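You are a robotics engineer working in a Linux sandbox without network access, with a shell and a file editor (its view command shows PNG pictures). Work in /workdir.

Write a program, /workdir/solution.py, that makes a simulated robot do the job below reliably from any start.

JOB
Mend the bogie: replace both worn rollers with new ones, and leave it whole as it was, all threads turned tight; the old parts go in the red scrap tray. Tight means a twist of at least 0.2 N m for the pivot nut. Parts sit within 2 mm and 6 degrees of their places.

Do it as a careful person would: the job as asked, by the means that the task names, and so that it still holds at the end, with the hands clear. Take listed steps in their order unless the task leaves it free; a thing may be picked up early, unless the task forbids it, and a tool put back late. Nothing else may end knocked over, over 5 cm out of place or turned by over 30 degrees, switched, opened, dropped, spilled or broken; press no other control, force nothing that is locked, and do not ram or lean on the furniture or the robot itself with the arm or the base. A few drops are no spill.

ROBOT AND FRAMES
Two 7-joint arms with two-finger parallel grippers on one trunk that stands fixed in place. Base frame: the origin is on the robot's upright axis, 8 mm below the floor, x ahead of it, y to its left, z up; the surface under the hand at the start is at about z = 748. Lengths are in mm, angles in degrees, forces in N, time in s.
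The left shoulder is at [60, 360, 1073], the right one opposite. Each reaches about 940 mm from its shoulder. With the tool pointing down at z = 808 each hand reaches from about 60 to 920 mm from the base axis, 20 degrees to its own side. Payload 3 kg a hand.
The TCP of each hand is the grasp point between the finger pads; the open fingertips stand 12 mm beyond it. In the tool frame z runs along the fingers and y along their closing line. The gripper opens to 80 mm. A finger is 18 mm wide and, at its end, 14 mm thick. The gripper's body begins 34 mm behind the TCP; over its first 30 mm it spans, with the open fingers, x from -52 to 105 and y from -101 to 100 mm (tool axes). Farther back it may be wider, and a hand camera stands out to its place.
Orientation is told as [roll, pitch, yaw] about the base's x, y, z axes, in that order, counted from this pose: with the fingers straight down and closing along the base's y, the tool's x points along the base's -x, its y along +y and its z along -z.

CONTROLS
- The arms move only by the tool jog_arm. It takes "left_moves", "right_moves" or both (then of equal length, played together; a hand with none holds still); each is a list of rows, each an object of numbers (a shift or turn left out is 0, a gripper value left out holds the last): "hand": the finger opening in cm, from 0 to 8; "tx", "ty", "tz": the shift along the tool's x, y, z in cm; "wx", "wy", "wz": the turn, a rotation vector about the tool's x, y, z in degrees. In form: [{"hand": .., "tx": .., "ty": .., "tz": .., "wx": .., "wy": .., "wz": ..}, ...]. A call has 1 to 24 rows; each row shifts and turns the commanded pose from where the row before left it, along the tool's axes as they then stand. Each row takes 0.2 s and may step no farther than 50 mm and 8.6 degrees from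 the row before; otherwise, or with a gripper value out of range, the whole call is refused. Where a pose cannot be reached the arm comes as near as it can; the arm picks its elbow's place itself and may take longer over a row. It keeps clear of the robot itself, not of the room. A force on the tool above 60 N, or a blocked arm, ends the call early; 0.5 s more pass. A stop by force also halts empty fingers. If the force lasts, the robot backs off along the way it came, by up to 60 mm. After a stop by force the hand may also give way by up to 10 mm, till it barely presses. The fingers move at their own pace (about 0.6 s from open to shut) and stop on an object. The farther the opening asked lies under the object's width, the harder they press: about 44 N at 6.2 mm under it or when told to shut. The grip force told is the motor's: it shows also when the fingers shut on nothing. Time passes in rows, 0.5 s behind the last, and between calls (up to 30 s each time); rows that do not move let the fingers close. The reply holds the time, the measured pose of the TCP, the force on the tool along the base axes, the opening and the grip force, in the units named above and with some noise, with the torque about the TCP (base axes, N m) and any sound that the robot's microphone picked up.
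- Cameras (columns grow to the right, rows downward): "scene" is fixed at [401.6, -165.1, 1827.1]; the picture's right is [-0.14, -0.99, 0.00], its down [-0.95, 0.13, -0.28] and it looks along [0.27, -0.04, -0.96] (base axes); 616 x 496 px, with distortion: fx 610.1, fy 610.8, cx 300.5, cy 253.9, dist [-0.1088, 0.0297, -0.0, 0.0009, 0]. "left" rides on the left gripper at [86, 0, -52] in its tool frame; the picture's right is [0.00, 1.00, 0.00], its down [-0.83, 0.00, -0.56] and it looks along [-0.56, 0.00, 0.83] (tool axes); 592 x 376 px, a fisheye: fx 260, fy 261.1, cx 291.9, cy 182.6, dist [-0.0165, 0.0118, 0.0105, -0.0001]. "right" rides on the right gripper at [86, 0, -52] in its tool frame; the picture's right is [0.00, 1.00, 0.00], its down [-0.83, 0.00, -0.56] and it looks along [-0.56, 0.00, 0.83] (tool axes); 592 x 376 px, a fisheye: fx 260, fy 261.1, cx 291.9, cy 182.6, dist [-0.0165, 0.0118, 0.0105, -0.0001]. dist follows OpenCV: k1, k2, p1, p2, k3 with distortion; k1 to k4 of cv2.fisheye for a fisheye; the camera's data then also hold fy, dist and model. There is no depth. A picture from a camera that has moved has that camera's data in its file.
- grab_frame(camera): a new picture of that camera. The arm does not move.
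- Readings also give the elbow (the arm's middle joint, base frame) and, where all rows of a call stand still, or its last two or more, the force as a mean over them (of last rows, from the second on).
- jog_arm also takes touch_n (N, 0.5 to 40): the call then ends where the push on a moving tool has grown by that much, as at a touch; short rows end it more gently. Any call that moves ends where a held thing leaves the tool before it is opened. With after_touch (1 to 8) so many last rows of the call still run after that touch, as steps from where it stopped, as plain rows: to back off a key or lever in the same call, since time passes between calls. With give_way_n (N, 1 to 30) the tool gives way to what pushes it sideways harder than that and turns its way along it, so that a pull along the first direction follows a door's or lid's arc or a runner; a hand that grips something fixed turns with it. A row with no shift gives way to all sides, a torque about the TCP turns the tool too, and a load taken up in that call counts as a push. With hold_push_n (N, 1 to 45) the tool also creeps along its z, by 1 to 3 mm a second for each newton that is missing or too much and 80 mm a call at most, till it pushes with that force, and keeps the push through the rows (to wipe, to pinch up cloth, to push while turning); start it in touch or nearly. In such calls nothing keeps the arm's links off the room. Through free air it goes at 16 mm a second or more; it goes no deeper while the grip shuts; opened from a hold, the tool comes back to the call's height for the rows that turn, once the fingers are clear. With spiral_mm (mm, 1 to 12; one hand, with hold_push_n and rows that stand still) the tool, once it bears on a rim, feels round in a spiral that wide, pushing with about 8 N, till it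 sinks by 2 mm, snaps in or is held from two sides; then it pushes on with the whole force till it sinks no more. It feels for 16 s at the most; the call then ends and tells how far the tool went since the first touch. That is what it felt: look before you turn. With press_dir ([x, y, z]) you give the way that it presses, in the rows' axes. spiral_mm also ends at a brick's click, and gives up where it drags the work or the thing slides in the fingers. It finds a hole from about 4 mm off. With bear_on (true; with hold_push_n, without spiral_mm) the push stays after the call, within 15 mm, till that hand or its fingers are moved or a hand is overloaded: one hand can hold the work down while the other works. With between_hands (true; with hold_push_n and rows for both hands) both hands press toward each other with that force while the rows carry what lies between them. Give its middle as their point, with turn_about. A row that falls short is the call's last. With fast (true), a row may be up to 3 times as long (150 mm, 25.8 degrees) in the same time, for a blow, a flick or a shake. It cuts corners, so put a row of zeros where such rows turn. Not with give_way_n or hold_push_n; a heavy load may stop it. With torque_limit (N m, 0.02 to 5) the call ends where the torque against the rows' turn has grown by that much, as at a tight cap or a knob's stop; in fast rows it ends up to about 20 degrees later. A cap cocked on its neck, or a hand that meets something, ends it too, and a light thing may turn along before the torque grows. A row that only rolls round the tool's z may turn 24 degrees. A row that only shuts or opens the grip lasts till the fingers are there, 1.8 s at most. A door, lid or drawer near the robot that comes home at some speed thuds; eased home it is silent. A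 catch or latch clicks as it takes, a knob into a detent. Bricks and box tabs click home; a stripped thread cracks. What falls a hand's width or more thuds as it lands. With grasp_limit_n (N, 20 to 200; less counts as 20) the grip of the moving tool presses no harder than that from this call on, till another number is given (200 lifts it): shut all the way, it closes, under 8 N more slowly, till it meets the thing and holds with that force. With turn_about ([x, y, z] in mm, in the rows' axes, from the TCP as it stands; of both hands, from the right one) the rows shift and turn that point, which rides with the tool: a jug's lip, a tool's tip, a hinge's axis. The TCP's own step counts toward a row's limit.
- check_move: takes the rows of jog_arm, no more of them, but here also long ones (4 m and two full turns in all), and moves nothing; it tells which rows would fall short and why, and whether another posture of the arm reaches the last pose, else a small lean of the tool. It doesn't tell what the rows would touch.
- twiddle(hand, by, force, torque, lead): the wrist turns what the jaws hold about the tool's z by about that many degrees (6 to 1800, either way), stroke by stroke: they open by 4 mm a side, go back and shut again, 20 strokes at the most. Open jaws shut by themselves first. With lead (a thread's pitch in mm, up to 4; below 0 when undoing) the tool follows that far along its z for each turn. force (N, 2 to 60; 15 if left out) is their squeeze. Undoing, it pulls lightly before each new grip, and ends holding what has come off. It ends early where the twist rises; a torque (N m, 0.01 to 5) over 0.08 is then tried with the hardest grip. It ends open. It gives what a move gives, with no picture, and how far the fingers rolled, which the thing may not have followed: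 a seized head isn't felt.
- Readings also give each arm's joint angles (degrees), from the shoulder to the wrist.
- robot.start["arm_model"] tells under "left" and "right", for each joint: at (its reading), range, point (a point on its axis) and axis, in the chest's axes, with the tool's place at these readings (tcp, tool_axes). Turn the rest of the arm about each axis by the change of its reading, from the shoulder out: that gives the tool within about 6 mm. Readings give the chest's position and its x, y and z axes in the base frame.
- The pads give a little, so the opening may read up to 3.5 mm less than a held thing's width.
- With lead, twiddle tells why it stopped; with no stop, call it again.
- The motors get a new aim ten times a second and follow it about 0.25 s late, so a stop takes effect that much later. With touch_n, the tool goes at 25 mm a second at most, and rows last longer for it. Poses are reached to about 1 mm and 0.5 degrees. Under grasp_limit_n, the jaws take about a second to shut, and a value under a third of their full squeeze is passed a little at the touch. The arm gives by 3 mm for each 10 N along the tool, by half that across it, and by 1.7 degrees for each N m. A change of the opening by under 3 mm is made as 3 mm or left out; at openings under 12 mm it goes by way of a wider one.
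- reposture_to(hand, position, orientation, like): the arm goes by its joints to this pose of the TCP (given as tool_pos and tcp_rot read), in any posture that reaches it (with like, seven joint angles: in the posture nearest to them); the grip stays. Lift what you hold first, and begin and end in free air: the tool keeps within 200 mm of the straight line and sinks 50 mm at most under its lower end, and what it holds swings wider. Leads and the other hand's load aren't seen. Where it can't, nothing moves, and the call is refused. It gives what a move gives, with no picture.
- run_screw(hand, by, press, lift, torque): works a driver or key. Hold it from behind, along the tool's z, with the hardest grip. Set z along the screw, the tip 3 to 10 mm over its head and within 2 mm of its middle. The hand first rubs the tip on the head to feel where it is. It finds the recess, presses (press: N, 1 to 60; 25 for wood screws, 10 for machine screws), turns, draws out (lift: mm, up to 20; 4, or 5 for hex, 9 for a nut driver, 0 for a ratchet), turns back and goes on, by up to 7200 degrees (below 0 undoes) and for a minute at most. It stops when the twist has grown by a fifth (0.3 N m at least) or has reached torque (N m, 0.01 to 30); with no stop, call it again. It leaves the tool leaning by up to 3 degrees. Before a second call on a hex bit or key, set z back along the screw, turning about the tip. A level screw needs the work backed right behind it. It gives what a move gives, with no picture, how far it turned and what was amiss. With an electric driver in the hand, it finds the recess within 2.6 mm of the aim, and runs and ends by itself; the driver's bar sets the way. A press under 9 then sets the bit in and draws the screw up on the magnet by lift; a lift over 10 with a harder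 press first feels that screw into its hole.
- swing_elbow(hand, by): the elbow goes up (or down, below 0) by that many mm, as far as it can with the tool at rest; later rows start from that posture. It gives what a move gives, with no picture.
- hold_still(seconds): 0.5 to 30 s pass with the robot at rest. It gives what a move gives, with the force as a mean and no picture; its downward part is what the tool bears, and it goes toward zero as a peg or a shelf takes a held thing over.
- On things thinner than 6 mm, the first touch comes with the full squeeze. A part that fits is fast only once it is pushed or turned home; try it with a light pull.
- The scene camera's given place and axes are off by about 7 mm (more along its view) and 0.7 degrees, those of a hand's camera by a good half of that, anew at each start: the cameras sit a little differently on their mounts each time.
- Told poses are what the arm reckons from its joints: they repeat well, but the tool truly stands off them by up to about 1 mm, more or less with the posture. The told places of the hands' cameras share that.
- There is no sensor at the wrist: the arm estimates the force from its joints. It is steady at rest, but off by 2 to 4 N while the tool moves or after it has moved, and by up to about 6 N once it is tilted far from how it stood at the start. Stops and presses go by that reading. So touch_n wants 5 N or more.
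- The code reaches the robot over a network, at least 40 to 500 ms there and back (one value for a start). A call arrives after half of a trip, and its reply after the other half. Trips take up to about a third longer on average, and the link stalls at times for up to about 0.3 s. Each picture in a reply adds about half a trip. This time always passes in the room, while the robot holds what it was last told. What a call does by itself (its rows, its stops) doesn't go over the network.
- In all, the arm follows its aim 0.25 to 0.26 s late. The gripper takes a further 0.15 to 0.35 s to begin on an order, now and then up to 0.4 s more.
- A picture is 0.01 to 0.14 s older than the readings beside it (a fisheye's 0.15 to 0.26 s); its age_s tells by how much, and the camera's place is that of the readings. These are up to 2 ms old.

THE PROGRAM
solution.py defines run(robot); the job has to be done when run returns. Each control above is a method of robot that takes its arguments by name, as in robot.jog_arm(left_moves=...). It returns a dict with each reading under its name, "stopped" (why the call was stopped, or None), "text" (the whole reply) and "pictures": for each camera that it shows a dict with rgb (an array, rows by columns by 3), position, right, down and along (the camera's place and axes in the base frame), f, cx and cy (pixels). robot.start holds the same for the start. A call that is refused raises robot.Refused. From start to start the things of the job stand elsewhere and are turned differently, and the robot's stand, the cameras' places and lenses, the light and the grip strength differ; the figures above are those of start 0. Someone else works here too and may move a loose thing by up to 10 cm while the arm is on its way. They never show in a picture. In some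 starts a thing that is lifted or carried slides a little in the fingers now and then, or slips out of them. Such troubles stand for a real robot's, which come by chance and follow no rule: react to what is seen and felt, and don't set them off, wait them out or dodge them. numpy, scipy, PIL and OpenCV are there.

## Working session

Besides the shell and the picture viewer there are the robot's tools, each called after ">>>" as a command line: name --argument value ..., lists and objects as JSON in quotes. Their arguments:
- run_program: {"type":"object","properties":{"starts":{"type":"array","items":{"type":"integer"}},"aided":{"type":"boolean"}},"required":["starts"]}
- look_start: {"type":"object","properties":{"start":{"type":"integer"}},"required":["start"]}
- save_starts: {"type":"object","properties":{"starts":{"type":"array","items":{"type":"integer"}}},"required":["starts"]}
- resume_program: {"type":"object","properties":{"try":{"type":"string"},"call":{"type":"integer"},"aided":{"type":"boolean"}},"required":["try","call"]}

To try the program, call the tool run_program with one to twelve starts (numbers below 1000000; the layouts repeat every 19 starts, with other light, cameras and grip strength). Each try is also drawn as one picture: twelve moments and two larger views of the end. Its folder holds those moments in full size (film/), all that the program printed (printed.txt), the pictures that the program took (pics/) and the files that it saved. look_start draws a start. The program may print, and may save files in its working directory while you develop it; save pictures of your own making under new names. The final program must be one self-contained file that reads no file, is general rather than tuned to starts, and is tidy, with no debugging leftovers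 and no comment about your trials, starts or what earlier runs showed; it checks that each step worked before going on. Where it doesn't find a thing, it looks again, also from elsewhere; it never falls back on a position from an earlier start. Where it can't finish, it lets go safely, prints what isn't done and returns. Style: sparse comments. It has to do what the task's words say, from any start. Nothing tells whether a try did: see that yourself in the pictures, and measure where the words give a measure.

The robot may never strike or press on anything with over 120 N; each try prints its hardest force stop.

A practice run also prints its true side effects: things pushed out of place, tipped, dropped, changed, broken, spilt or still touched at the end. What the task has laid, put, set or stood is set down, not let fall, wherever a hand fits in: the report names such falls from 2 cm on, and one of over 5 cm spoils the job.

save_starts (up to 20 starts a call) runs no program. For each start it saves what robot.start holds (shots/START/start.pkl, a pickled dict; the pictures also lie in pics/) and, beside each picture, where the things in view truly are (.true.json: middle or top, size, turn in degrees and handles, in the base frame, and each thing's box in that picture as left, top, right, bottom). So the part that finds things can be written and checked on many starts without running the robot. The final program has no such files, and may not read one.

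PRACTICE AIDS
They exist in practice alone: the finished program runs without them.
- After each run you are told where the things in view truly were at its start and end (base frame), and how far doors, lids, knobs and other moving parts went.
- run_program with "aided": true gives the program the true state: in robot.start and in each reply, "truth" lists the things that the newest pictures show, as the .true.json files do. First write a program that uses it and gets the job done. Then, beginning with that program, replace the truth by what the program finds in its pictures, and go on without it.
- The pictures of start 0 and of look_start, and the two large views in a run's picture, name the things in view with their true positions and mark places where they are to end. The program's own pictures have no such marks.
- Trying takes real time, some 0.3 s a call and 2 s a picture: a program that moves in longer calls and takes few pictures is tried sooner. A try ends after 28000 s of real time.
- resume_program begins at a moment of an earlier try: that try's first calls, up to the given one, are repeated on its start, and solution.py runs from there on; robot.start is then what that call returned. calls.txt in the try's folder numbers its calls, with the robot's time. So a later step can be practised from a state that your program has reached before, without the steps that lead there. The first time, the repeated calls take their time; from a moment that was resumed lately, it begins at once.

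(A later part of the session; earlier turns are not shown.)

View /workdir/v/a.png

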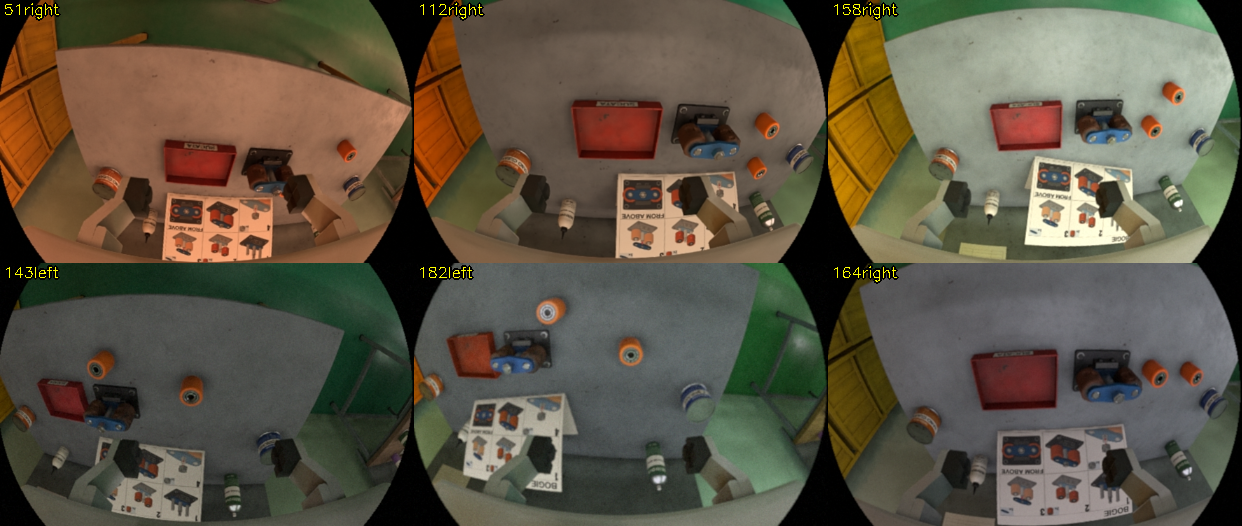

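```bash
cd /workdir; wc -l dev/p*.py; cat dev/p1_geom.py dev/p2_parts.py
```

```text
  103 dev/p1_geom.py
  117 dev/p2_parts.py
  301 dev/p3_vision.py
  197 dev/p4_arm.py
  777 dev/p5_job.py
   29 dev/plan_test.py
 1524 total
"""Mends the bogie: nut and side plate off, worn rollers into the tray, new rollers on, plate and nut back."""
from collections import namedtuple
from contextlib import suppress
from itertools import product, takewhile

import cv2
import numpy as np
from scipy import ndimage
from scipy.spatial.transform import Rotation

UP = np.array([0.0, 0.0, 1.0])
FINGERS_DOWN = np.diag([-1.0, 1.0, -1.0])


class Trouble(Exception):
    """A step did not work out as planned."""


class Pose(namedtuple("Pose", "p R")):
    def __matmul__(self, other):
        return Pose(self.p + self.R @ other.p, self.R @ other.R)

    def inverse(self):
        return Pose(-self.R.T @ self.p, self.R.T)

    def place(self, points):
        return points @ self.R.T + self.p

    def raised(self, dz):
        return Pose(self.p + UP * dz, self.R)

    def at_height(self, z):
        return self.raised(z - self.p[2])


def vec(*values):
    return np.array(values, float)


def norm(v):
    return float(np.linalg.norm(v))


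def apart(a, b):
    """Level distance between two poses."""
    return norm((a.p - b.p)[:2])


def wrap(angle, period=360):
    return (angle + period / 2) % period - period / 2


def turn(rotvec):
    return Rotation.from_rotvec(np.array(rotvec, float), degrees=True).as_matrix()


def rotvec(R):
    return Rotation.from_matrix(R).as_rotvec(degrees=True)


def spin(yaw):
    c, s = np.cos(np.radians(yaw)), np.sin(np.radians(yaw))
    return np.array([[c, -s, 0], [s, c, 0], [0, 0, 1]])


def bearing(v):
    return float(np.degrees(np.arctan2(v[1], v[0])))


def lean(R):
    """Angle between the z axis and the upright, whichever end is up."""
    return float(np.degrees(np.arccos(min(1.0, abs(R[2, 2])))))


def aim(yaw, tilt=0):
    """Tool axes with a level closing line; the fingers lean by tilt toward the heading yaw."""
    return spin(yaw) @ turn([0, -tilt, 0]) @ FINGERS_DOWN


def yaw_of(R):
    return bearing(R[:, 1]) - 90


def circle(radius, x=0.0, count=48):
    a = np.arange(count) * 2 * np.pi / count
    return np.column_stack([x + radius * np.cos(a), radius * np.sin(a), np.zeros(count)])


def prism(outline, height):
    return np.vstack([outline + UP * height / 2, outline - UP * height / 2])


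def along(line, gauge, shares):
    """Points of a line at these shares of its length, as measured on the line gauge."""
    length = np.append(0, np.cumsum(np.linalg.norm(np.diff(gauge, axis=0), axis=1)))
    return np.column_stack([np.interp(shares * length[-1], length, column) for column in line.T])


def lattice(*spans, step):
    """Points that fill a box, corners included."""
    return np.array(list(product(*(np.linspace(a, b, 1 + int(np.ceil(abs(b - a) / step))) for a, b in spans))))


# Sizes in mm; heights are counted from the bench.
BENCH = 748.0
PIN_OFFSET = 48.0
ROLLER_SEAT = 38.0
PLATE_TOP = 109.0
STUD_TOP = 127.5
THREAD_LENGTH = 12.5
TRAY_HALF = vec(100, 75)
TRAY_FLOOR = 4.0
FINGERTIP = 12.3

# A part's z is along its hole. Rims are the edges on its end faces; width is what the jaws close on.
Part = namedtuple("Part", "name tone hull rims height width")
ROLLER_HULL = np.vstack([prism(circle(r), h) for r, h in ((29, 54), (28.2, 58), (26, 60))])
PLATE_OUTLINE = np.vstack([circle(17, -PIN_OFFSET), circle(17, PIN_OFFSET), [[0, 23, 0], [0, -23, 0]]])
TRAY_OUTLINE = np.array([[x, y, 0] for x in (-1, 1) for y in (-1, 1)]) * vec(*TRAY_HALF, 0)
HEXAGON = circle(14.2, count=6)
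PLATE = Part("side plate", "blue", prism(PLATE_OUTLINE, 10), [circle(9.7, -PIN_OFFSET), circle(9.7, PIN_OFFSET)], 10, 46)
NEW = Part("new roller", "orange", ROLLER_HULL, [circle(21)], 60, 58)
WORN = Part("worn roller", "brown", ROLLER_HULL, [], 60, 58)
NUT = Part("pivot nut", "steel", prism(HEXAGON, 15), [0.98 * HEXAGON, circle(8.5)], 15, 25)
TRAY = Part("scrap tray", "red", prism(TRAY_OUTLINE, 36), [], 36, 150)

ON_SIDE = turn([90, 0, 0])
UPSIDE_DOWN = turn([180, 0, 0])


def size_of(part):
    return np.hypot(*part.hull[:, :2].T).max()


def righted(part, pose):
    """The same pose to the eye, with z upward and, for a tipped part, with y upward as well."""
    R = pose.R if pose.R[2, 2] >= 0 else pose.R @ UPSIDE_DOWN
    if lean(R) < 45:
        return Pose(pose.p, R)
    if part is PLATE:
        return Pose(pose.p, R if R[2, 1] >= 0 else R @ spin(180))
    return Pose(pose.p, spin(bearing(R[:, 2]) + 90) @ turn([lean(R), 0, 0]))


def resting(part, R, floor):
    return Pose(UP * (floor - np.min(part.hull @ R[2])), R)


def rests(part, floor):
    """The ways in which a part may lie on a level surface, at the base frame's axis."""
    yaws = {PLATE.name: range(0, 180, 10), TRAY.name: range(0, 180, 10), NUT.name: range(0, 60, 15)}
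    ways = [spin(yaw) for yaw in yaws.get(part.name, [0])]
    if part.name not in (PLATE.name, TRAY.name):
        ways += [spin(yaw) @ ON_SIDE for yaw in range(0, 180, 15)]
    return [resting(part, R, floor) for R in ways]


def leans(part, floor):
    """The ways in which a fallen part may lean against something."""
    tips = [(30, 0, 0), (60, 0, 0)] + [(90, 0, 0), (0, 25, 0), (0, 50, 0)] * (part is PLATE)
    return [resting(part, spin(yaw) @ turn(tip), floor) for tip in tips for yaw in range(0, 360, 24)]


def sliding(part, pose, shift, rise=0.0):
    """Freedom of a fit for a part on a level surface; an upright roller shows no turn."""
    return [shift, shift, rise, 0, 0, 0 if part.hull is ROLLER_HULL and lean(pose.R) < 45 else 10]


def finger_boxes(opening):
    inner = opening / 2
    boxes = [((-10, 10), (inner, inner + 15), (-7, FINGERTIP)), ((-10, 10), (inner + 7, inner + 22), (-20, -7)),
             ((-11, 11), (inner + 8, inner + 28), (-34, -20))]
    return [(x, (side * y[0], side * y[1]), z) for x, y, z in boxes for side in (-1, 1)]


def solid(pose, top, radius, half=(0, 0), offset=(0, 0)):
    """An upright block with round corners, as a row of numbers."""
    yaw = bearing(pose.R[:, 0])
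    x, y, _ = pose.p + spin(yaw) @ vec(*offset, 0)
    return [x, y, np.cos(np.radians(yaw)), np.sin(np.radians(yaw)), *half, radius, top]


def gaps(points, solids):
    """Level distance of each point from each solid."""
    x, y, c, s, half_x, half_y, radius, _ = np.array(solids).T
    dx, dy = points[:, :1] - x, points[:, 1:2] - y
    return np.hypot(np.maximum(np.abs(c * dx + s * dy) - half_x, 0),
                    np.maximum(np.abs(c * dy - s * dx) - half_y, 0)) - radius


def inside(points, solids, margin=0):
    solids = np.array(solids)
    return np.concatenate([np.any((gaps(batch, solids) < margin) & (batch[:, 2:] < solids[:, -1] - 1), 1)
                           for batch in np.array_split(points, 1 + len(points) // 2000)])


def solids_of(part, pose):
    top = pose.place(part.hull)[:, 2].max()
    if part is TRAY:
        walls = [solid(pose, top, 2, TRAY_HALF * axis, (TRAY_HALF - 2) * axis[::-1] * side)
                 for axis in np.eye(2) for side in (-1, 1)]
        return walls + [solid(pose, top - part.height + TRAY_FLOOR, 0, TRAY_HALF)]
    if part is PLATE:
        radius = 5 + 16 * np.hypot(*pose.R[:2, 1])
        return [solid(pose, top, radius, (max(0, 65 * np.hypot(*pose.R[:2, 0]) - radius), 0))]
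    if lean(pose.R) < 30:
        return [solid(pose, top, size_of(part))]
    return [solid(Pose(pose.p, spin(bearing(pose.R[:, 2]))), top, 0, (part.height / 2, size_of(part)))]


def frame_solids(bogie):
    """The fixed parts of the bogie, whose pose lies on the bench under the stud."""
    z = bogie.p[2]
    pins = [solid(bogie, z + PLATE_TOP, 9, offset=(side * PIN_OFFSET, 0)) for side in (-1, 1)]
    bolts = [solid(bogie, z + 13, 8, offset=corner) for corner in product((-63, 63), (-44, 44))]
    stud = [solid(bogie, z + STUD_TOP, 9), solid(bogie, z + PLATE_TOP - PLATE.height, 11)]
    beam, block = solid(bogie, z + ROLLER_SEAT - 1, 20, (PIN_OFFSET - 2, 0)), solid(bogie, z + 26, 0, (35, 40))
    return [*pins, *bolts, *stud, beam, block, solid(bogie, z + 7, 0, (75, 57))]
```

```bash
cd /workdir; cat dev/p3_vision.py
```

```text
def ramp(x, low, high):
    return np.clip((x - low) / (high - low), 0, 1)


class View:
    """A picture with its camera.

    mount is the camera's measured offset from its told place. screens are convex bodies close to it that block
    the view; solids stand on the bench and hide what is behind them.
    """

    def __init__(self, picture, mount, screens=()):
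        self.lens, self.mount, self.screens = picture, mount, screens
        self.told = np.array(picture["position"], float)
        self.axes = Rotation.from_matrix(np.column_stack([picture[k] for k in ("right", "down", "along")])).as_matrix()
        self.fisheye = picture.get("model") == "fisheye"
        self.rgb = self.balanced(picture["rgb"])
        self.tones, self.solids = {}, []
        self.open = self.open_pixels()

    def open_pixels(self):
        v, u = np.indices(self.rgb.shape[:2])
        mask = ((u > 2) & (u < u.max() - 2) & (v > 2) & (v < v.max() - 2)).astype(np.uint8)
        if self.fisheye:
            mask[np.hypot(u - self.lens["cx"], v - self.lens["cy"]) > 0.48 * u.max()] = 0
        for points in self.screens:
            outline = cv2.convexHull(np.rint(self.project(points)).astype(np.int32))
            cv2.fillConvexPoly(mask, outline, 0)
            cv2.polylines(mask, [outline], True, 0, 8)
        return mask

    @staticmethod
    def balanced(rgb):
        """Scales the colours so that the grey bench reads 100."""
        x = cv2.blur(rgb, (5, 5))[::4, ::4].reshape(-1, 3).astype(float)
        x = x[(x.min(1) > 20) & (x.max(1) < 240)]
        if len(x) < 50:
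            return rgb.astype(np.float32)
        chroma = np.log(x[:, [0, 2]] / x[:, [1]])
        grey, cast = x[:, 1] > 0, vec(-0.03, -0.08)
        for radius in (0.3, 0.2, 0.12, 0.08):
            near = np.linalg.norm(chroma - cast, axis=1) < radius
            if near.sum() > 50:
                grey, cast = near, np.median(chroma[near], 0)
        white = np.exp([cast[0], 0, cast[1]]) * np.median(x[grey, 1])
        return (rgb * (100 / white)).astype(np.float32)

    def tone(self, name):
        """How much each pixel looks like the named colour, from 0 to 1."""
        if name not in self.tones:
            r, g, b = cv2.split(cv2.GaussianBlur(self.rgb, (0, 0), 0.7))
            warmth = (r - b) / (r + b + 10)
            hue = (g - b) / np.maximum(r - b, 1)
            light = np.log(r + g + b + 30)

            def standing_out():
                coarse = np.clip((light - 3.4) * 60, 0, 255).astype(np.uint8)
                return ramp(np.abs(light - 3.4 - cv2.medianBlur(coarse, 81) / 60), 0.03, 0.3)

            def plain():
                smooth = cv2.medianBlur(light, 5)
                even = cv2.morphologyEx(smooth, cv2.MORPH_GRADIENT, np.ones((5, 5))) < 0.2
                tint = cv2.blur(np.dstack([warmth, (2 * g - r - b) / (2 * g + r + b + 20)]), (5, 5))
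                return even & (np.abs(tint).max(2) < 0.08) & (np.abs(smooth - np.log(330)) < 0.7)

            makers = {
                "bench": plain,
                "blue": lambda: ramp(-warmth, 0, 0.35) * ramp((b - g) / (b + g + 10), -0.08, -0.01),
                "orange": lambda: ramp(warmth, 0.1, 0.65) * ramp(hue, 0.08, 0.24) * ramp(-hue, -0.7, -0.52),
                "brown": lambda: ramp(warmth, 0.05, 0.25) * ramp(hue, 0.12, 0.26) * ramp(-r, -110, -80),
                "red": lambda: ramp(warmth, 0.08, 0.35) * ramp(-hue, -0.4, -0.25),
                "steel": lambda: standing_out() * ramp(-np.abs(warmth), -0.35, -0.2),
                "shade": lambda: np.dstack([2.5 * light, 2.5 * warmth]),
            }
            self.tones[name] = makers[name]().astype(np.float32)
        return self.tones[name]

    def frame(self, mount=None):
        mount = self.mount if mount is None else mount
        return Pose(self.told + self.axes @ mount[:3], self.axes @ turn(mount[3:]))

    def project(self, points, mount=None):
        eye, axes = self.frame(mount)
        c = (points - eye) @ axes
        k = self.lens["dist"]
        r = np.hypot(c[..., 0], c[..., 1]) + 1e-9
        if self.fisheye:
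            a = np.minimum(np.arctan2(r, c[..., 2]), 1.6)
            bent = a * np.polyval([k[3], k[2], k[1], k[0], 1], a * a)
        else:
            a = np.minimum(r / np.maximum(c[..., 2], 1e-6), 1.2)
            bent = a * np.polyval([k[4], k[1], k[0], 1], a * a)
        return np.stack([self.lens["cx"] + self.lens["f"] * bent * c[..., 0] / r,
                         self.lens["cy"] + self.lens["fy"] * bent * c[..., 1] / r], -1)

    def sample(self, image, uv, how=cv2.INTER_LINEAR):
        flat = uv.reshape(-1, uv.shape[-2], 2).astype(np.float32)
        values = cv2.remap(image, flat, None, how, borderMode=cv2.BORDER_REPLICATE)
        return values.reshape(uv.shape[:-1] + image.shape[2:])

    def shows(self, uv):
        return self.sample(self.open, uv, cv2.INTER_NEAREST) > 0

    def unhidden(self, points):
        flat = points.reshape(-1, 3)
        clear = np.ones(len(flat), bool)
        if self.solids:
            rays = self.told - flat
            steps = flat + np.arange(6, 200, 9)[:, None, None] * rays / np.linalg.norm(rays, axis=1, keepdims=True)
            low = steps[..., 2] < max(s[-1] for s in self.solids)
            clear[np.nonzero(low)[1][inside(steps[low], self.solids, 2.5)]] = False
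        return clear.reshape(points.shape[:-1])


def spaced(loop, gauge, count):
    """Points spread along a closed line, evenly as measured on gauge, and the points just after them."""
    loop, gauge = np.vstack([loop, loop[:1]]), np.vstack([gauge, gauge[:1]])
    return [along(loop, gauge, (np.arange(count) + shift) / count) for shift in (0.5, 0.6)]


def contour(part, pose, view, count=100):
    """Points of the part's visible edges (part frame) and their normals in the picture, out of the material."""
    eye = pose.inverse().place(view.frame().p)
    rays = part.hull - eye
    ahead = -eye / norm(eye)
    flat = (rays @ np.linalg.svd(ahead[None])[2][1:].T) / np.maximum(rays @ ahead, 1)[:, None]
    order = cv2.convexHull((flat * 1000).astype(np.float32), returnPoints=False)[:, 0]
    loops = [(*spaced(part.hull[order], flat[order], count), 1)]
    if abs(eye[2]) > part.height / 2 + 0.25 * norm(eye):
        for rim in part.rims:
            rim = rim + UP * np.sign(eye[2]) * part.height / 2
            loops.append((*spaced(rim, rim, int(count * norm(np.ptp(rim, axis=0)) / (3 * part.width)) + 12), -1))
    points, normals = [], []
    for here, onward, sign in loops:
        a, b = view.project(pose.place(here)), view.project(pose.place(onward))
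        n = (b - a)[:, ::-1] * [1, -1]
        n /= np.linalg.norm(n, axis=1, keepdims=True) + 1e-12
        points.append(here)
        normals.append(n * sign * np.sign(np.sum(n * (a - a.mean(0)))))
    return np.vstack(points), np.vstack(normals)


def find_edges(part, pose, view, span):
    """Seeks the part's edge within span px of each contour point; also counts the points that are in sight."""
    points, normals = contour(part, pose, view)
    uv = view.project(pose.place(points))
    offsets = np.arange(-span - 3, span + 3.01, 0.5)
    line = uv[:, None] + offsets[:, None] * normals[:, None]
    side = normals[:, None, ::-1] * [1, -1]
    shiny = part.tone == "steel"
    image = view.tone("shade" if shiny else part.tone)
    profile = np.mean([view.sample(image, line + k * side) for k in (-1.2, 0, 1.2)], 0)
    s = np.arange(-3, 3.01, 0.5)
    kernel = -s * np.exp(-s * s / 3.5)
    step = cv2.filter2D(profile, -1, kernel[None] / kernel[:6].sum())[:, 6:-6]
    if shiny:
        step = np.linalg.norm(step, axis=2)
        step = step / (0.6 + step)
    offsets = offsets[6:-6]
    best = np.argmax(step * (1 - 0.4 * (offsets / span) ** 2), 1).clip(1, len(offsets) - 2)
    before, peak, after = (step[np.arange(len(best)), best + k] for k in (-1, 0, 1))
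    shift = offsets[best] + 0.5 * np.clip((before - after) / np.minimum(2 * (before - 2 * peak + after), -1e-6), -1, 1)
    shown = view.shows(uv) & view.unhidden(pose.place(points))
    found = shown & (peak > 0.2) & (np.abs(shift) < span - 0.4)
    return points[found], normals[found], (uv + shift[:, None] * normals)[found], shown.sum()


def agreement(part, pose, views, least=40):
    """Share of the part's contour that meets an edge in the pictures; at least so many points are counted."""
    hits = total = 0
    for view in views:
        within = 1 + min(part.width, 56) / 80 * view.lens["f"] / norm(view.told - pose.p)
        points, normals, edges, count = find_edges(part, pose, view, within + 2)
        hits += np.sum(np.abs(np.sum((view.project(pose.place(points)) - edges) * normals, 1)) < within)
        total += count
    return hits / max(total, least)


def fit(part, pose, views, freedom, axes=np.eye(3), spans=(8, 5, 3, 3), calibrate=False):
    """Fits the part's contour to the pictures. freedom: likely shifts (mm) and turns (degrees) about axes.

    With calibrate, the mount of the one camera that took them is measured as well.
    """
    spread = np.concatenate([np.maximum(freedom, 1e-3), vec(2.5, 2.5, 6, 0.35, 0.35, 0.35)])[:12 if calibrate else 6]
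    x = np.concatenate([np.zeros(6), views[0].mount])[:len(spread)]

    def placed(x):
        return Pose(pose.p + axes @ x[:3], turn(axes @ x[3:6]) @ pose.R)

    def misses(x, edges):
        guess, mount = placed(x), x[6:] if calibrate else None
        return np.concatenate([np.sum((view.project(guess.place(points), mount) - seen) * normals, 1)
                               for view, (points, normals, seen, _) in zip(views, edges)])

    for span in spans:
        edges = [find_edges(part, placed(x), view, span) for view in views]
        r = misses(x, edges)
        J = np.column_stack([(misses(x + d, edges) - r) / 0.01 for d in 0.01 * np.eye(len(x))])
        change = np.zeros(len(x))
        for scale in (span / 2, span / 4, span / 6, span / 6):
            weight = 0.5 / (1 + ((r + J @ change) / scale) ** 2)
            change = -np.linalg.solve((J.T * weight) @ J + np.diag(spread ** -2.0),
                                      (J.T * weight) @ r + x / spread ** 2)
        x = x + change
        if calibrate:
            views[0].mount[:] = x[6:]
            for view in views:
                view.open = view.open_pixels()
    return placed(x)


def contrast(part, pose, views, shifts=np.zeros((1, 3))):
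    """How much more of the part's colour lies just inside its outline than just outside, for each shift."""
    total = count = 0
    for view in views:
        points, normals = contour(part._replace(rims=()), pose, view, 48)
        uv = view.project(pose.place(points) + shifts[:, None])
        reach = normals * max(2, min(part.width / 9, 6) * view.lens["f"] / norm(view.told - pose.p))
        within, without = (view.sample(view.tone(part.tone), uv + k * reach) for k in (-1, 1))
        shown = view.shows(uv) & view.unhidden(pose.place(points))
        total, count = total + np.sum((within - without) * shown, 1), count + shown.sum(1)
    return total / np.maximum(count, 30)


def sits_at(part, seat, views):
    pose = fit(part, seat, views, sliding(part, seat, 1, 3))
    coloured = part is NUT or contrast(part, pose, views)[0] > 0.28
    return coloured and norm(pose.p - seat.p) < 3.5 and agreement(part, pose, views) > 0.5


def blobs(part, views, area, z):
    """Places at the height z where the pictures show much of the part's colour, the plainest first."""
    xs, ys = (np.arange(centre - half, centre + half, part.width / 8) for centre, half in zip(*area))
    points = np.stack([*np.meshgrid(xs, ys, indexing="ij"), np.full((len(xs), len(ys)), z)], -1)
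    total = count = 0
    for view in views:
        uv = view.project(points)
        shown = view.shows(uv) & view.unhidden(points)
        total, count = total + view.sample(view.tone(part.tone), uv) * shown, count + shown
    mean = (total / np.maximum(count, 1)).astype(np.float32)
    heat = cv2.GaussianBlur(mean, (0, 0), 3) - 0.8 * cv2.GaussianBlur(mean, (0, 0), 9)
    peaks = (heat == cv2.dilate(heat, np.ones((7, 7)))) & (heat > 0.05)
    return points[peaks][np.argsort(-heat[peaks])]


Match = namedtuple("Match", "merit agreement contrast pose")


def search(part, views, ways, area, possible=np.any, loose_z=0.0):
    """Matches of the part lying in one of the given ways, the best first; three views also show it lying askew."""
    size = size_of(part)
    shifts = lattice((-size / 2, size / 2), (-size / 2, size / 2), (0, 0), step=size / 12)
    seeds = blobs(part, views, area, np.median([way.p[2] for way in ways]))
    found = []
    for seed in [seed for seed in seeds if possible(seed)][:6]:
        guesses = [Pose(vec(seed[0], seed[1], way.p[2]), way.R) for way in ways]
        scores = np.array([contrast(part, guess, views, shifts) for guess in guesses])
        options = []
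        for k in [k for k in np.argsort(-scores.max(1))[:3] if scores[k].max() > 0.15]:
            pose = Pose(guesses[k].p + shifts[scores[k].argmax()], guesses[k].R)
            askew = sliding(part, pose, 10, 10) if part is NUT else [10] * 6
            for freedom, weight in [(sliding(part, pose, 10, loose_z), 1)] + [(askew, 0.8)] * (len(views) > 2):
                pose = fit(part, pose, views, freedom, spans=(8, 8, 5, 3, 3))
                agreed, score = agreement(part, pose, views, 30 + 35 * len(views)), contrast(part, pose, views)[0]
                options.append(Match(weight * agreed * score, agreed, score, pose))
        found += sorted(options, key=lambda match: -match.merit)[:1]
    return sorted(found, key=lambda match: -match.merit)


class BenchMap:
    """Tells how far a point is from the bench's edge and from things that are not part of the job."""
    STEP = 5.0
    CORNER = vec(250, -800)

    def __init__(self, views, z, solids, middle):
        xs, ys = (self.CORNER[k] + self.STEP * np.arange(n) for k, n in enumerate((200, 320)))
        points = np.stack([*np.meshgrid(xs, ys, indexing="ij"), np.full((len(xs), len(ys)), z)], -1)
        bare = gaps(points.reshape(-1, 3), solids).min(1).reshape(points.shape[:2]) < 30
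        for view in views:
            uv = view.project(points)
            seen = view.shows(uv) & (view.sample(view.tone("bench"), uv) > 0.5)
            patches = ndimage.label(ndimage.binary_opening(seen, np.ones((5, 5))))[0]
            bare |= np.isin(patches, patches[(patches > 0) & (points[..., 0] < middle[0])])
        patches = ndimage.label(ndimage.binary_opening(bare, np.ones((5, 5))))[0]
        bench = patches == patches[self.cell(middle)]
        holes = ndimage.label(~bench)[0]
        bench |= (np.bincount(holes.ravel()) * self.STEP ** 2 < 2500)[holes]
        self.distance = self.STEP * (ndimage.distance_transform_edt(bench) - ndimage.distance_transform_edt(~bench))
        self.surface = self.STEP * ndimage.distance_transform_edt(self.distance > -130) > 130

    def cell(self, points):
        index = np.clip(np.rint((points[..., :2] - self.CORNER) / self.STEP).astype(int), 0, [199, 319])
        return index[..., 0], index[..., 1]

    def room(self, points):
        return self.distance[self.cell(points)]

    def holds(self, point):
        return self.surface[self.cell(point)]
```

```bash
cd /workdir; cat dev/p4_arm.py
```

```text
STILL = {"tx": 0.0}
SHORTEST_STRETCH, EASY_STRETCH, LONGEST_STRETCH = 300.0, 690.0, 710.0
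ROLL_MIDDLE = -45.0
EASY_POSTURE = vec(0, -22, 0, 141, 0, 62, 0)
HAND_BAR = [((-20, 20), (y, y + 17), (-50, -33)) for y in range(-102, 102, 17)]
HAND_BODY = np.vstack([
    lattice((-16, 16), (-96, 96), (-33, -33), step=11), lattice((-24, 24), (-104, 104), (-98, -50), step=16),
    lattice((-57, -30), (-17, 17), (-86, -44), step=14), lattice((95, 95), (-15, 15), (-46, -46), step=10),
    lattice((35, 113), (-15, 15), (-64, -64), step=15), lattice((-26, 26), (-100, -48), (-160, -110), step=18),
    *(circle(50, count=20) - UP * z for z in range(96, 161, 16))])
WRIST_UNDERSIDE = np.vstack([circle(r, count=r // 3) for r in (12, 31, 50)]) - UP * 65


def hand_points(opening):
    return np.vstack([HAND_BODY] + [lattice(*box, step=10) for box in finger_boxes(opening)])


def moves_through(poses):
    return [a.inverse() @ b for a, b in zip(poses, poses[1:])]


def rows_through(poses):
    return [dict(zip(("tx", "ty", "tz", "wx", "wy", "wz"), [*(move.p / 10).tolist(), *rotvec(move.R).tolist()]))
            for move in moves_through(poses)]


class Arm:
    """One arm with its camera.

    load is the item in the jaws, held its pose in the tool frame and span its width between the fingers.
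    target is the tool pose that the arm is working toward, and mishaps are the targets that gave trouble.
    """

    def __init__(self, robot, hand, readings):
        self.robot, self.hand, self.readings = robot, hand, readings
        self.side = 1 if hand == "left" else -1
        self.shoulder = vec(60, 360 * self.side, 0) + readings["chest position"]
        self.home = Pose(vec(480, 400 * self.side, 1080), aim(0))
        self.mount = np.zeros(6)
        self.load = self.held = self.span = None
        self.target, self.mishaps = self.home, []

    def read(self, name):
        return self.readings[f"{self.hand}_{name}"]

    @property
    def pose(self):
        turned = Rotation.from_euler("xyz", self.read("tcp_rot"), degrees=True).as_matrix()
        return Pose(vec(*self.read("tool_pos")), turned @ FINGERS_DOWN)

    @property
    def opening(self):
        return self.read("gripper_width")

    def load_over(self, place):
        return (self.pose @ self.held).p[2] - place.p[2]

    def azimuth(self, point):
        return bearing(point - self.shoulder)

    def wrist(self, tool):
        flange = tool.p - 207 * tool.R[:, 2]
        inward = self.shoulder - flange
        inward -= tool.R[:, 2] * (inward @ tool.R[:, 2])
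        return flange + 88 * inward / norm(inward)

    def stretch(self, tool):
        return norm(self.wrist(tool) - self.shoulder)

    def roll(self, tool):
        """How far the last joint stands from the middle of its range."""
        return wrap(self.side * (yaw_of(tool.R) - self.azimuth(tool.p)) - ROLL_MIDDLE)

    def within_reach(self, tool, *allowed):
        """The pose, shifted level toward the shoulder or away from it till the arm's stretch is an allowed one."""
        stretch = self.stretch(tool)
        shift = np.clip(stretch, min([SHORTEST_STRETCH - 15, *allowed]), max([EASY_STRETCH, *allowed])) - stretch
        return Pose(tool.p + spin(self.azimuth(tool.p))[:, 0] * shift, tool.R)

    def viewpoint(self, point, height, swing=0):
        """A tool pose that high above the point and aimed at it."""
        for tilt in (10, 20, 30, 40) if abs(swing) < 45 else (10,):
            R = aim(self.azimuth(point) + swing, tilt)
            tool = Pose(point + R[:, 2] * height / R[2, 2], R)
            if self.stretch(tool) < EASY_STRETCH:
                break
        return self.within_reach(tool)

    def mishap(self, what):
        self.mishaps.append(self.target)
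        return Trouble(what)

    def call(self, control, **arguments):
        try:
            reply = getattr(self.robot, control)(**arguments)
        except self.robot.Refused as refusal:
            raise Trouble(f"{control} was refused: {refusal}") from refusal
        self.readings.update(reply)
        return reply["stopped"]

    def jog(self, rows, **options):
        """Plays the rows and tells why they stopped, if they did."""
        for k in range(0, len(rows), 24):
            stopped = self.call("jog_arm", **{f"{self.hand}_moves": rows[k:k + 24]}, **options)
            if self.load:
                self.check_load(stopped)
            if stopped:
                return stopped
        return None

    def check_load(self, stopped):
        if stopped and "left the tool" in stopped:
            self.call("hold_still", seconds=1)
        if self.opening < max(self.span - 12, 3):
            item, self.load = self.load, None
            item.pose, item.lost = self.pose @ self.held, True
            raise Trouble(f"the {item.part.name} slipped out")

    def way(self, goal, count, via):
        """Poses from here to the goal, by a way that stays within reach and keeps the last joint in range."""
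        start = self.pose
        swing = wrap(yaw_of(goal.R) - yaw_of(start.R))
        slew = self.azimuth(goal.p) - self.azimuth(start.p)
        roll = self.read("joint angles")[6] - ROLL_MIDDLE
        swing = min((swing + k for k in (0, -360, 360)), key=lambda s: abs(roll + self.side * (s - slew)))
        bend = rotvec(start.R.T @ spin(-swing) @ goal.R)
        corners, shares = np.array([start.p, *via, goal.p]), np.arange(1, count) / count
        between = [Pose(point, spin(swing * share) @ start.R @ turn(bend * share))
                   for point, share in zip(along(corners, corners, shares), shares)]
        if via or abs(swing) > 10:
            between = [self.within_reach(pose, self.stretch(start), self.stretch(goal)) for pose in between]
        return [start, *between, goal]

    def path(self, goal, step, via=()):
        count = 1
        while count < 1000:
            poses = self.way(goal, count, via)
            excess = max(max(norm(move.p) / step, norm(rotvec(move.R)) / 6.5) for move in moves_through(poses))
            if excess <= 1:
                return poses
            count = int(np.ceil(count * excess))
        raise self.mishap(f"the {self.hand} arm has no way there")

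    def rows(self, goal, step):
        return rows_through(self.path(goal, step))

    def is_at(self, goal, within):
        return norm(self.pose.p - goal.p) < within and norm(rotvec(self.pose.R.T @ goal.R)) < within

    def move(self, goal, step=40, opening=None, within=3.0):
        for _ in range(3):
            rows = self.rows(goal, min(step, 30) if self.load else step) + [STILL] * (1 + (within < 2))
            if opening is not None:
                rows[0]["hand"] = opening / 10
            stopped = self.jog(rows)
            if stopped:
                raise self.mishap(f"the {self.hand} arm was stopped: {stopped}")
            if self.is_at(goal, within):
                return
        if not self.is_at(goal, 3):
            raise self.mishap(f"the {self.hand} arm falls short")

    def pass_through(self, poses):
        for leg in np.array_split(np.arange(len(poses)), 1 + len(poses) // 23):
            stopped = self.jog(rows_through([self.pose, *(poses[k] for k in leg)]) + [STILL])
            if stopped or not self.is_at(poses[leg[-1]], 4):
                raise self.mishap(f"the {self.hand} arm did not get through: {stopped or 'it falls short'}")

    def is_twisted(self):
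        return np.abs(self.read("joint angles") - EASY_POSTURE)[[0, 2, 4]].max() > 95

    def untwist(self):
        self.jog(self.rows(self.home, 30))
        self.call("reposture_to", hand=self.hand, position=self.home.p.tolist(), orientation=[0, 0, 0],
                  like=EASY_POSTURE.tolist())

    def rise(self, z, step=40):
        if self.pose.p[2] < z - 3:
            self.move(self.pose.at_height(z), step, within=5)

    def creep(self, goal, touch=7):
        """Moves slowly to the goal; tells whether something was touched on the way."""
        return bool(self.jog(self.rows(goal, 4) + [STILL], touch_n=touch))

    def bear_down(self, rows, force, **options):
        return self.jog(rows, hold_push_n=force, press_dir=(self.pose.R.T @ -UP).tolist(), **options)

    def jaws(self, opening):
        self.jog([{"hand": min(opening, 80) / 10}])

    def look(self):
        picture = self.robot.grab_frame(camera=self.hand)["pictures"][self.hand]
        tool = self.pose
        screens = [tool.place(lattice(*box, step=200)) for box in HAND_BAR + finger_boxes(self.opening)]
        return View(picture, self.mount, screens)
```

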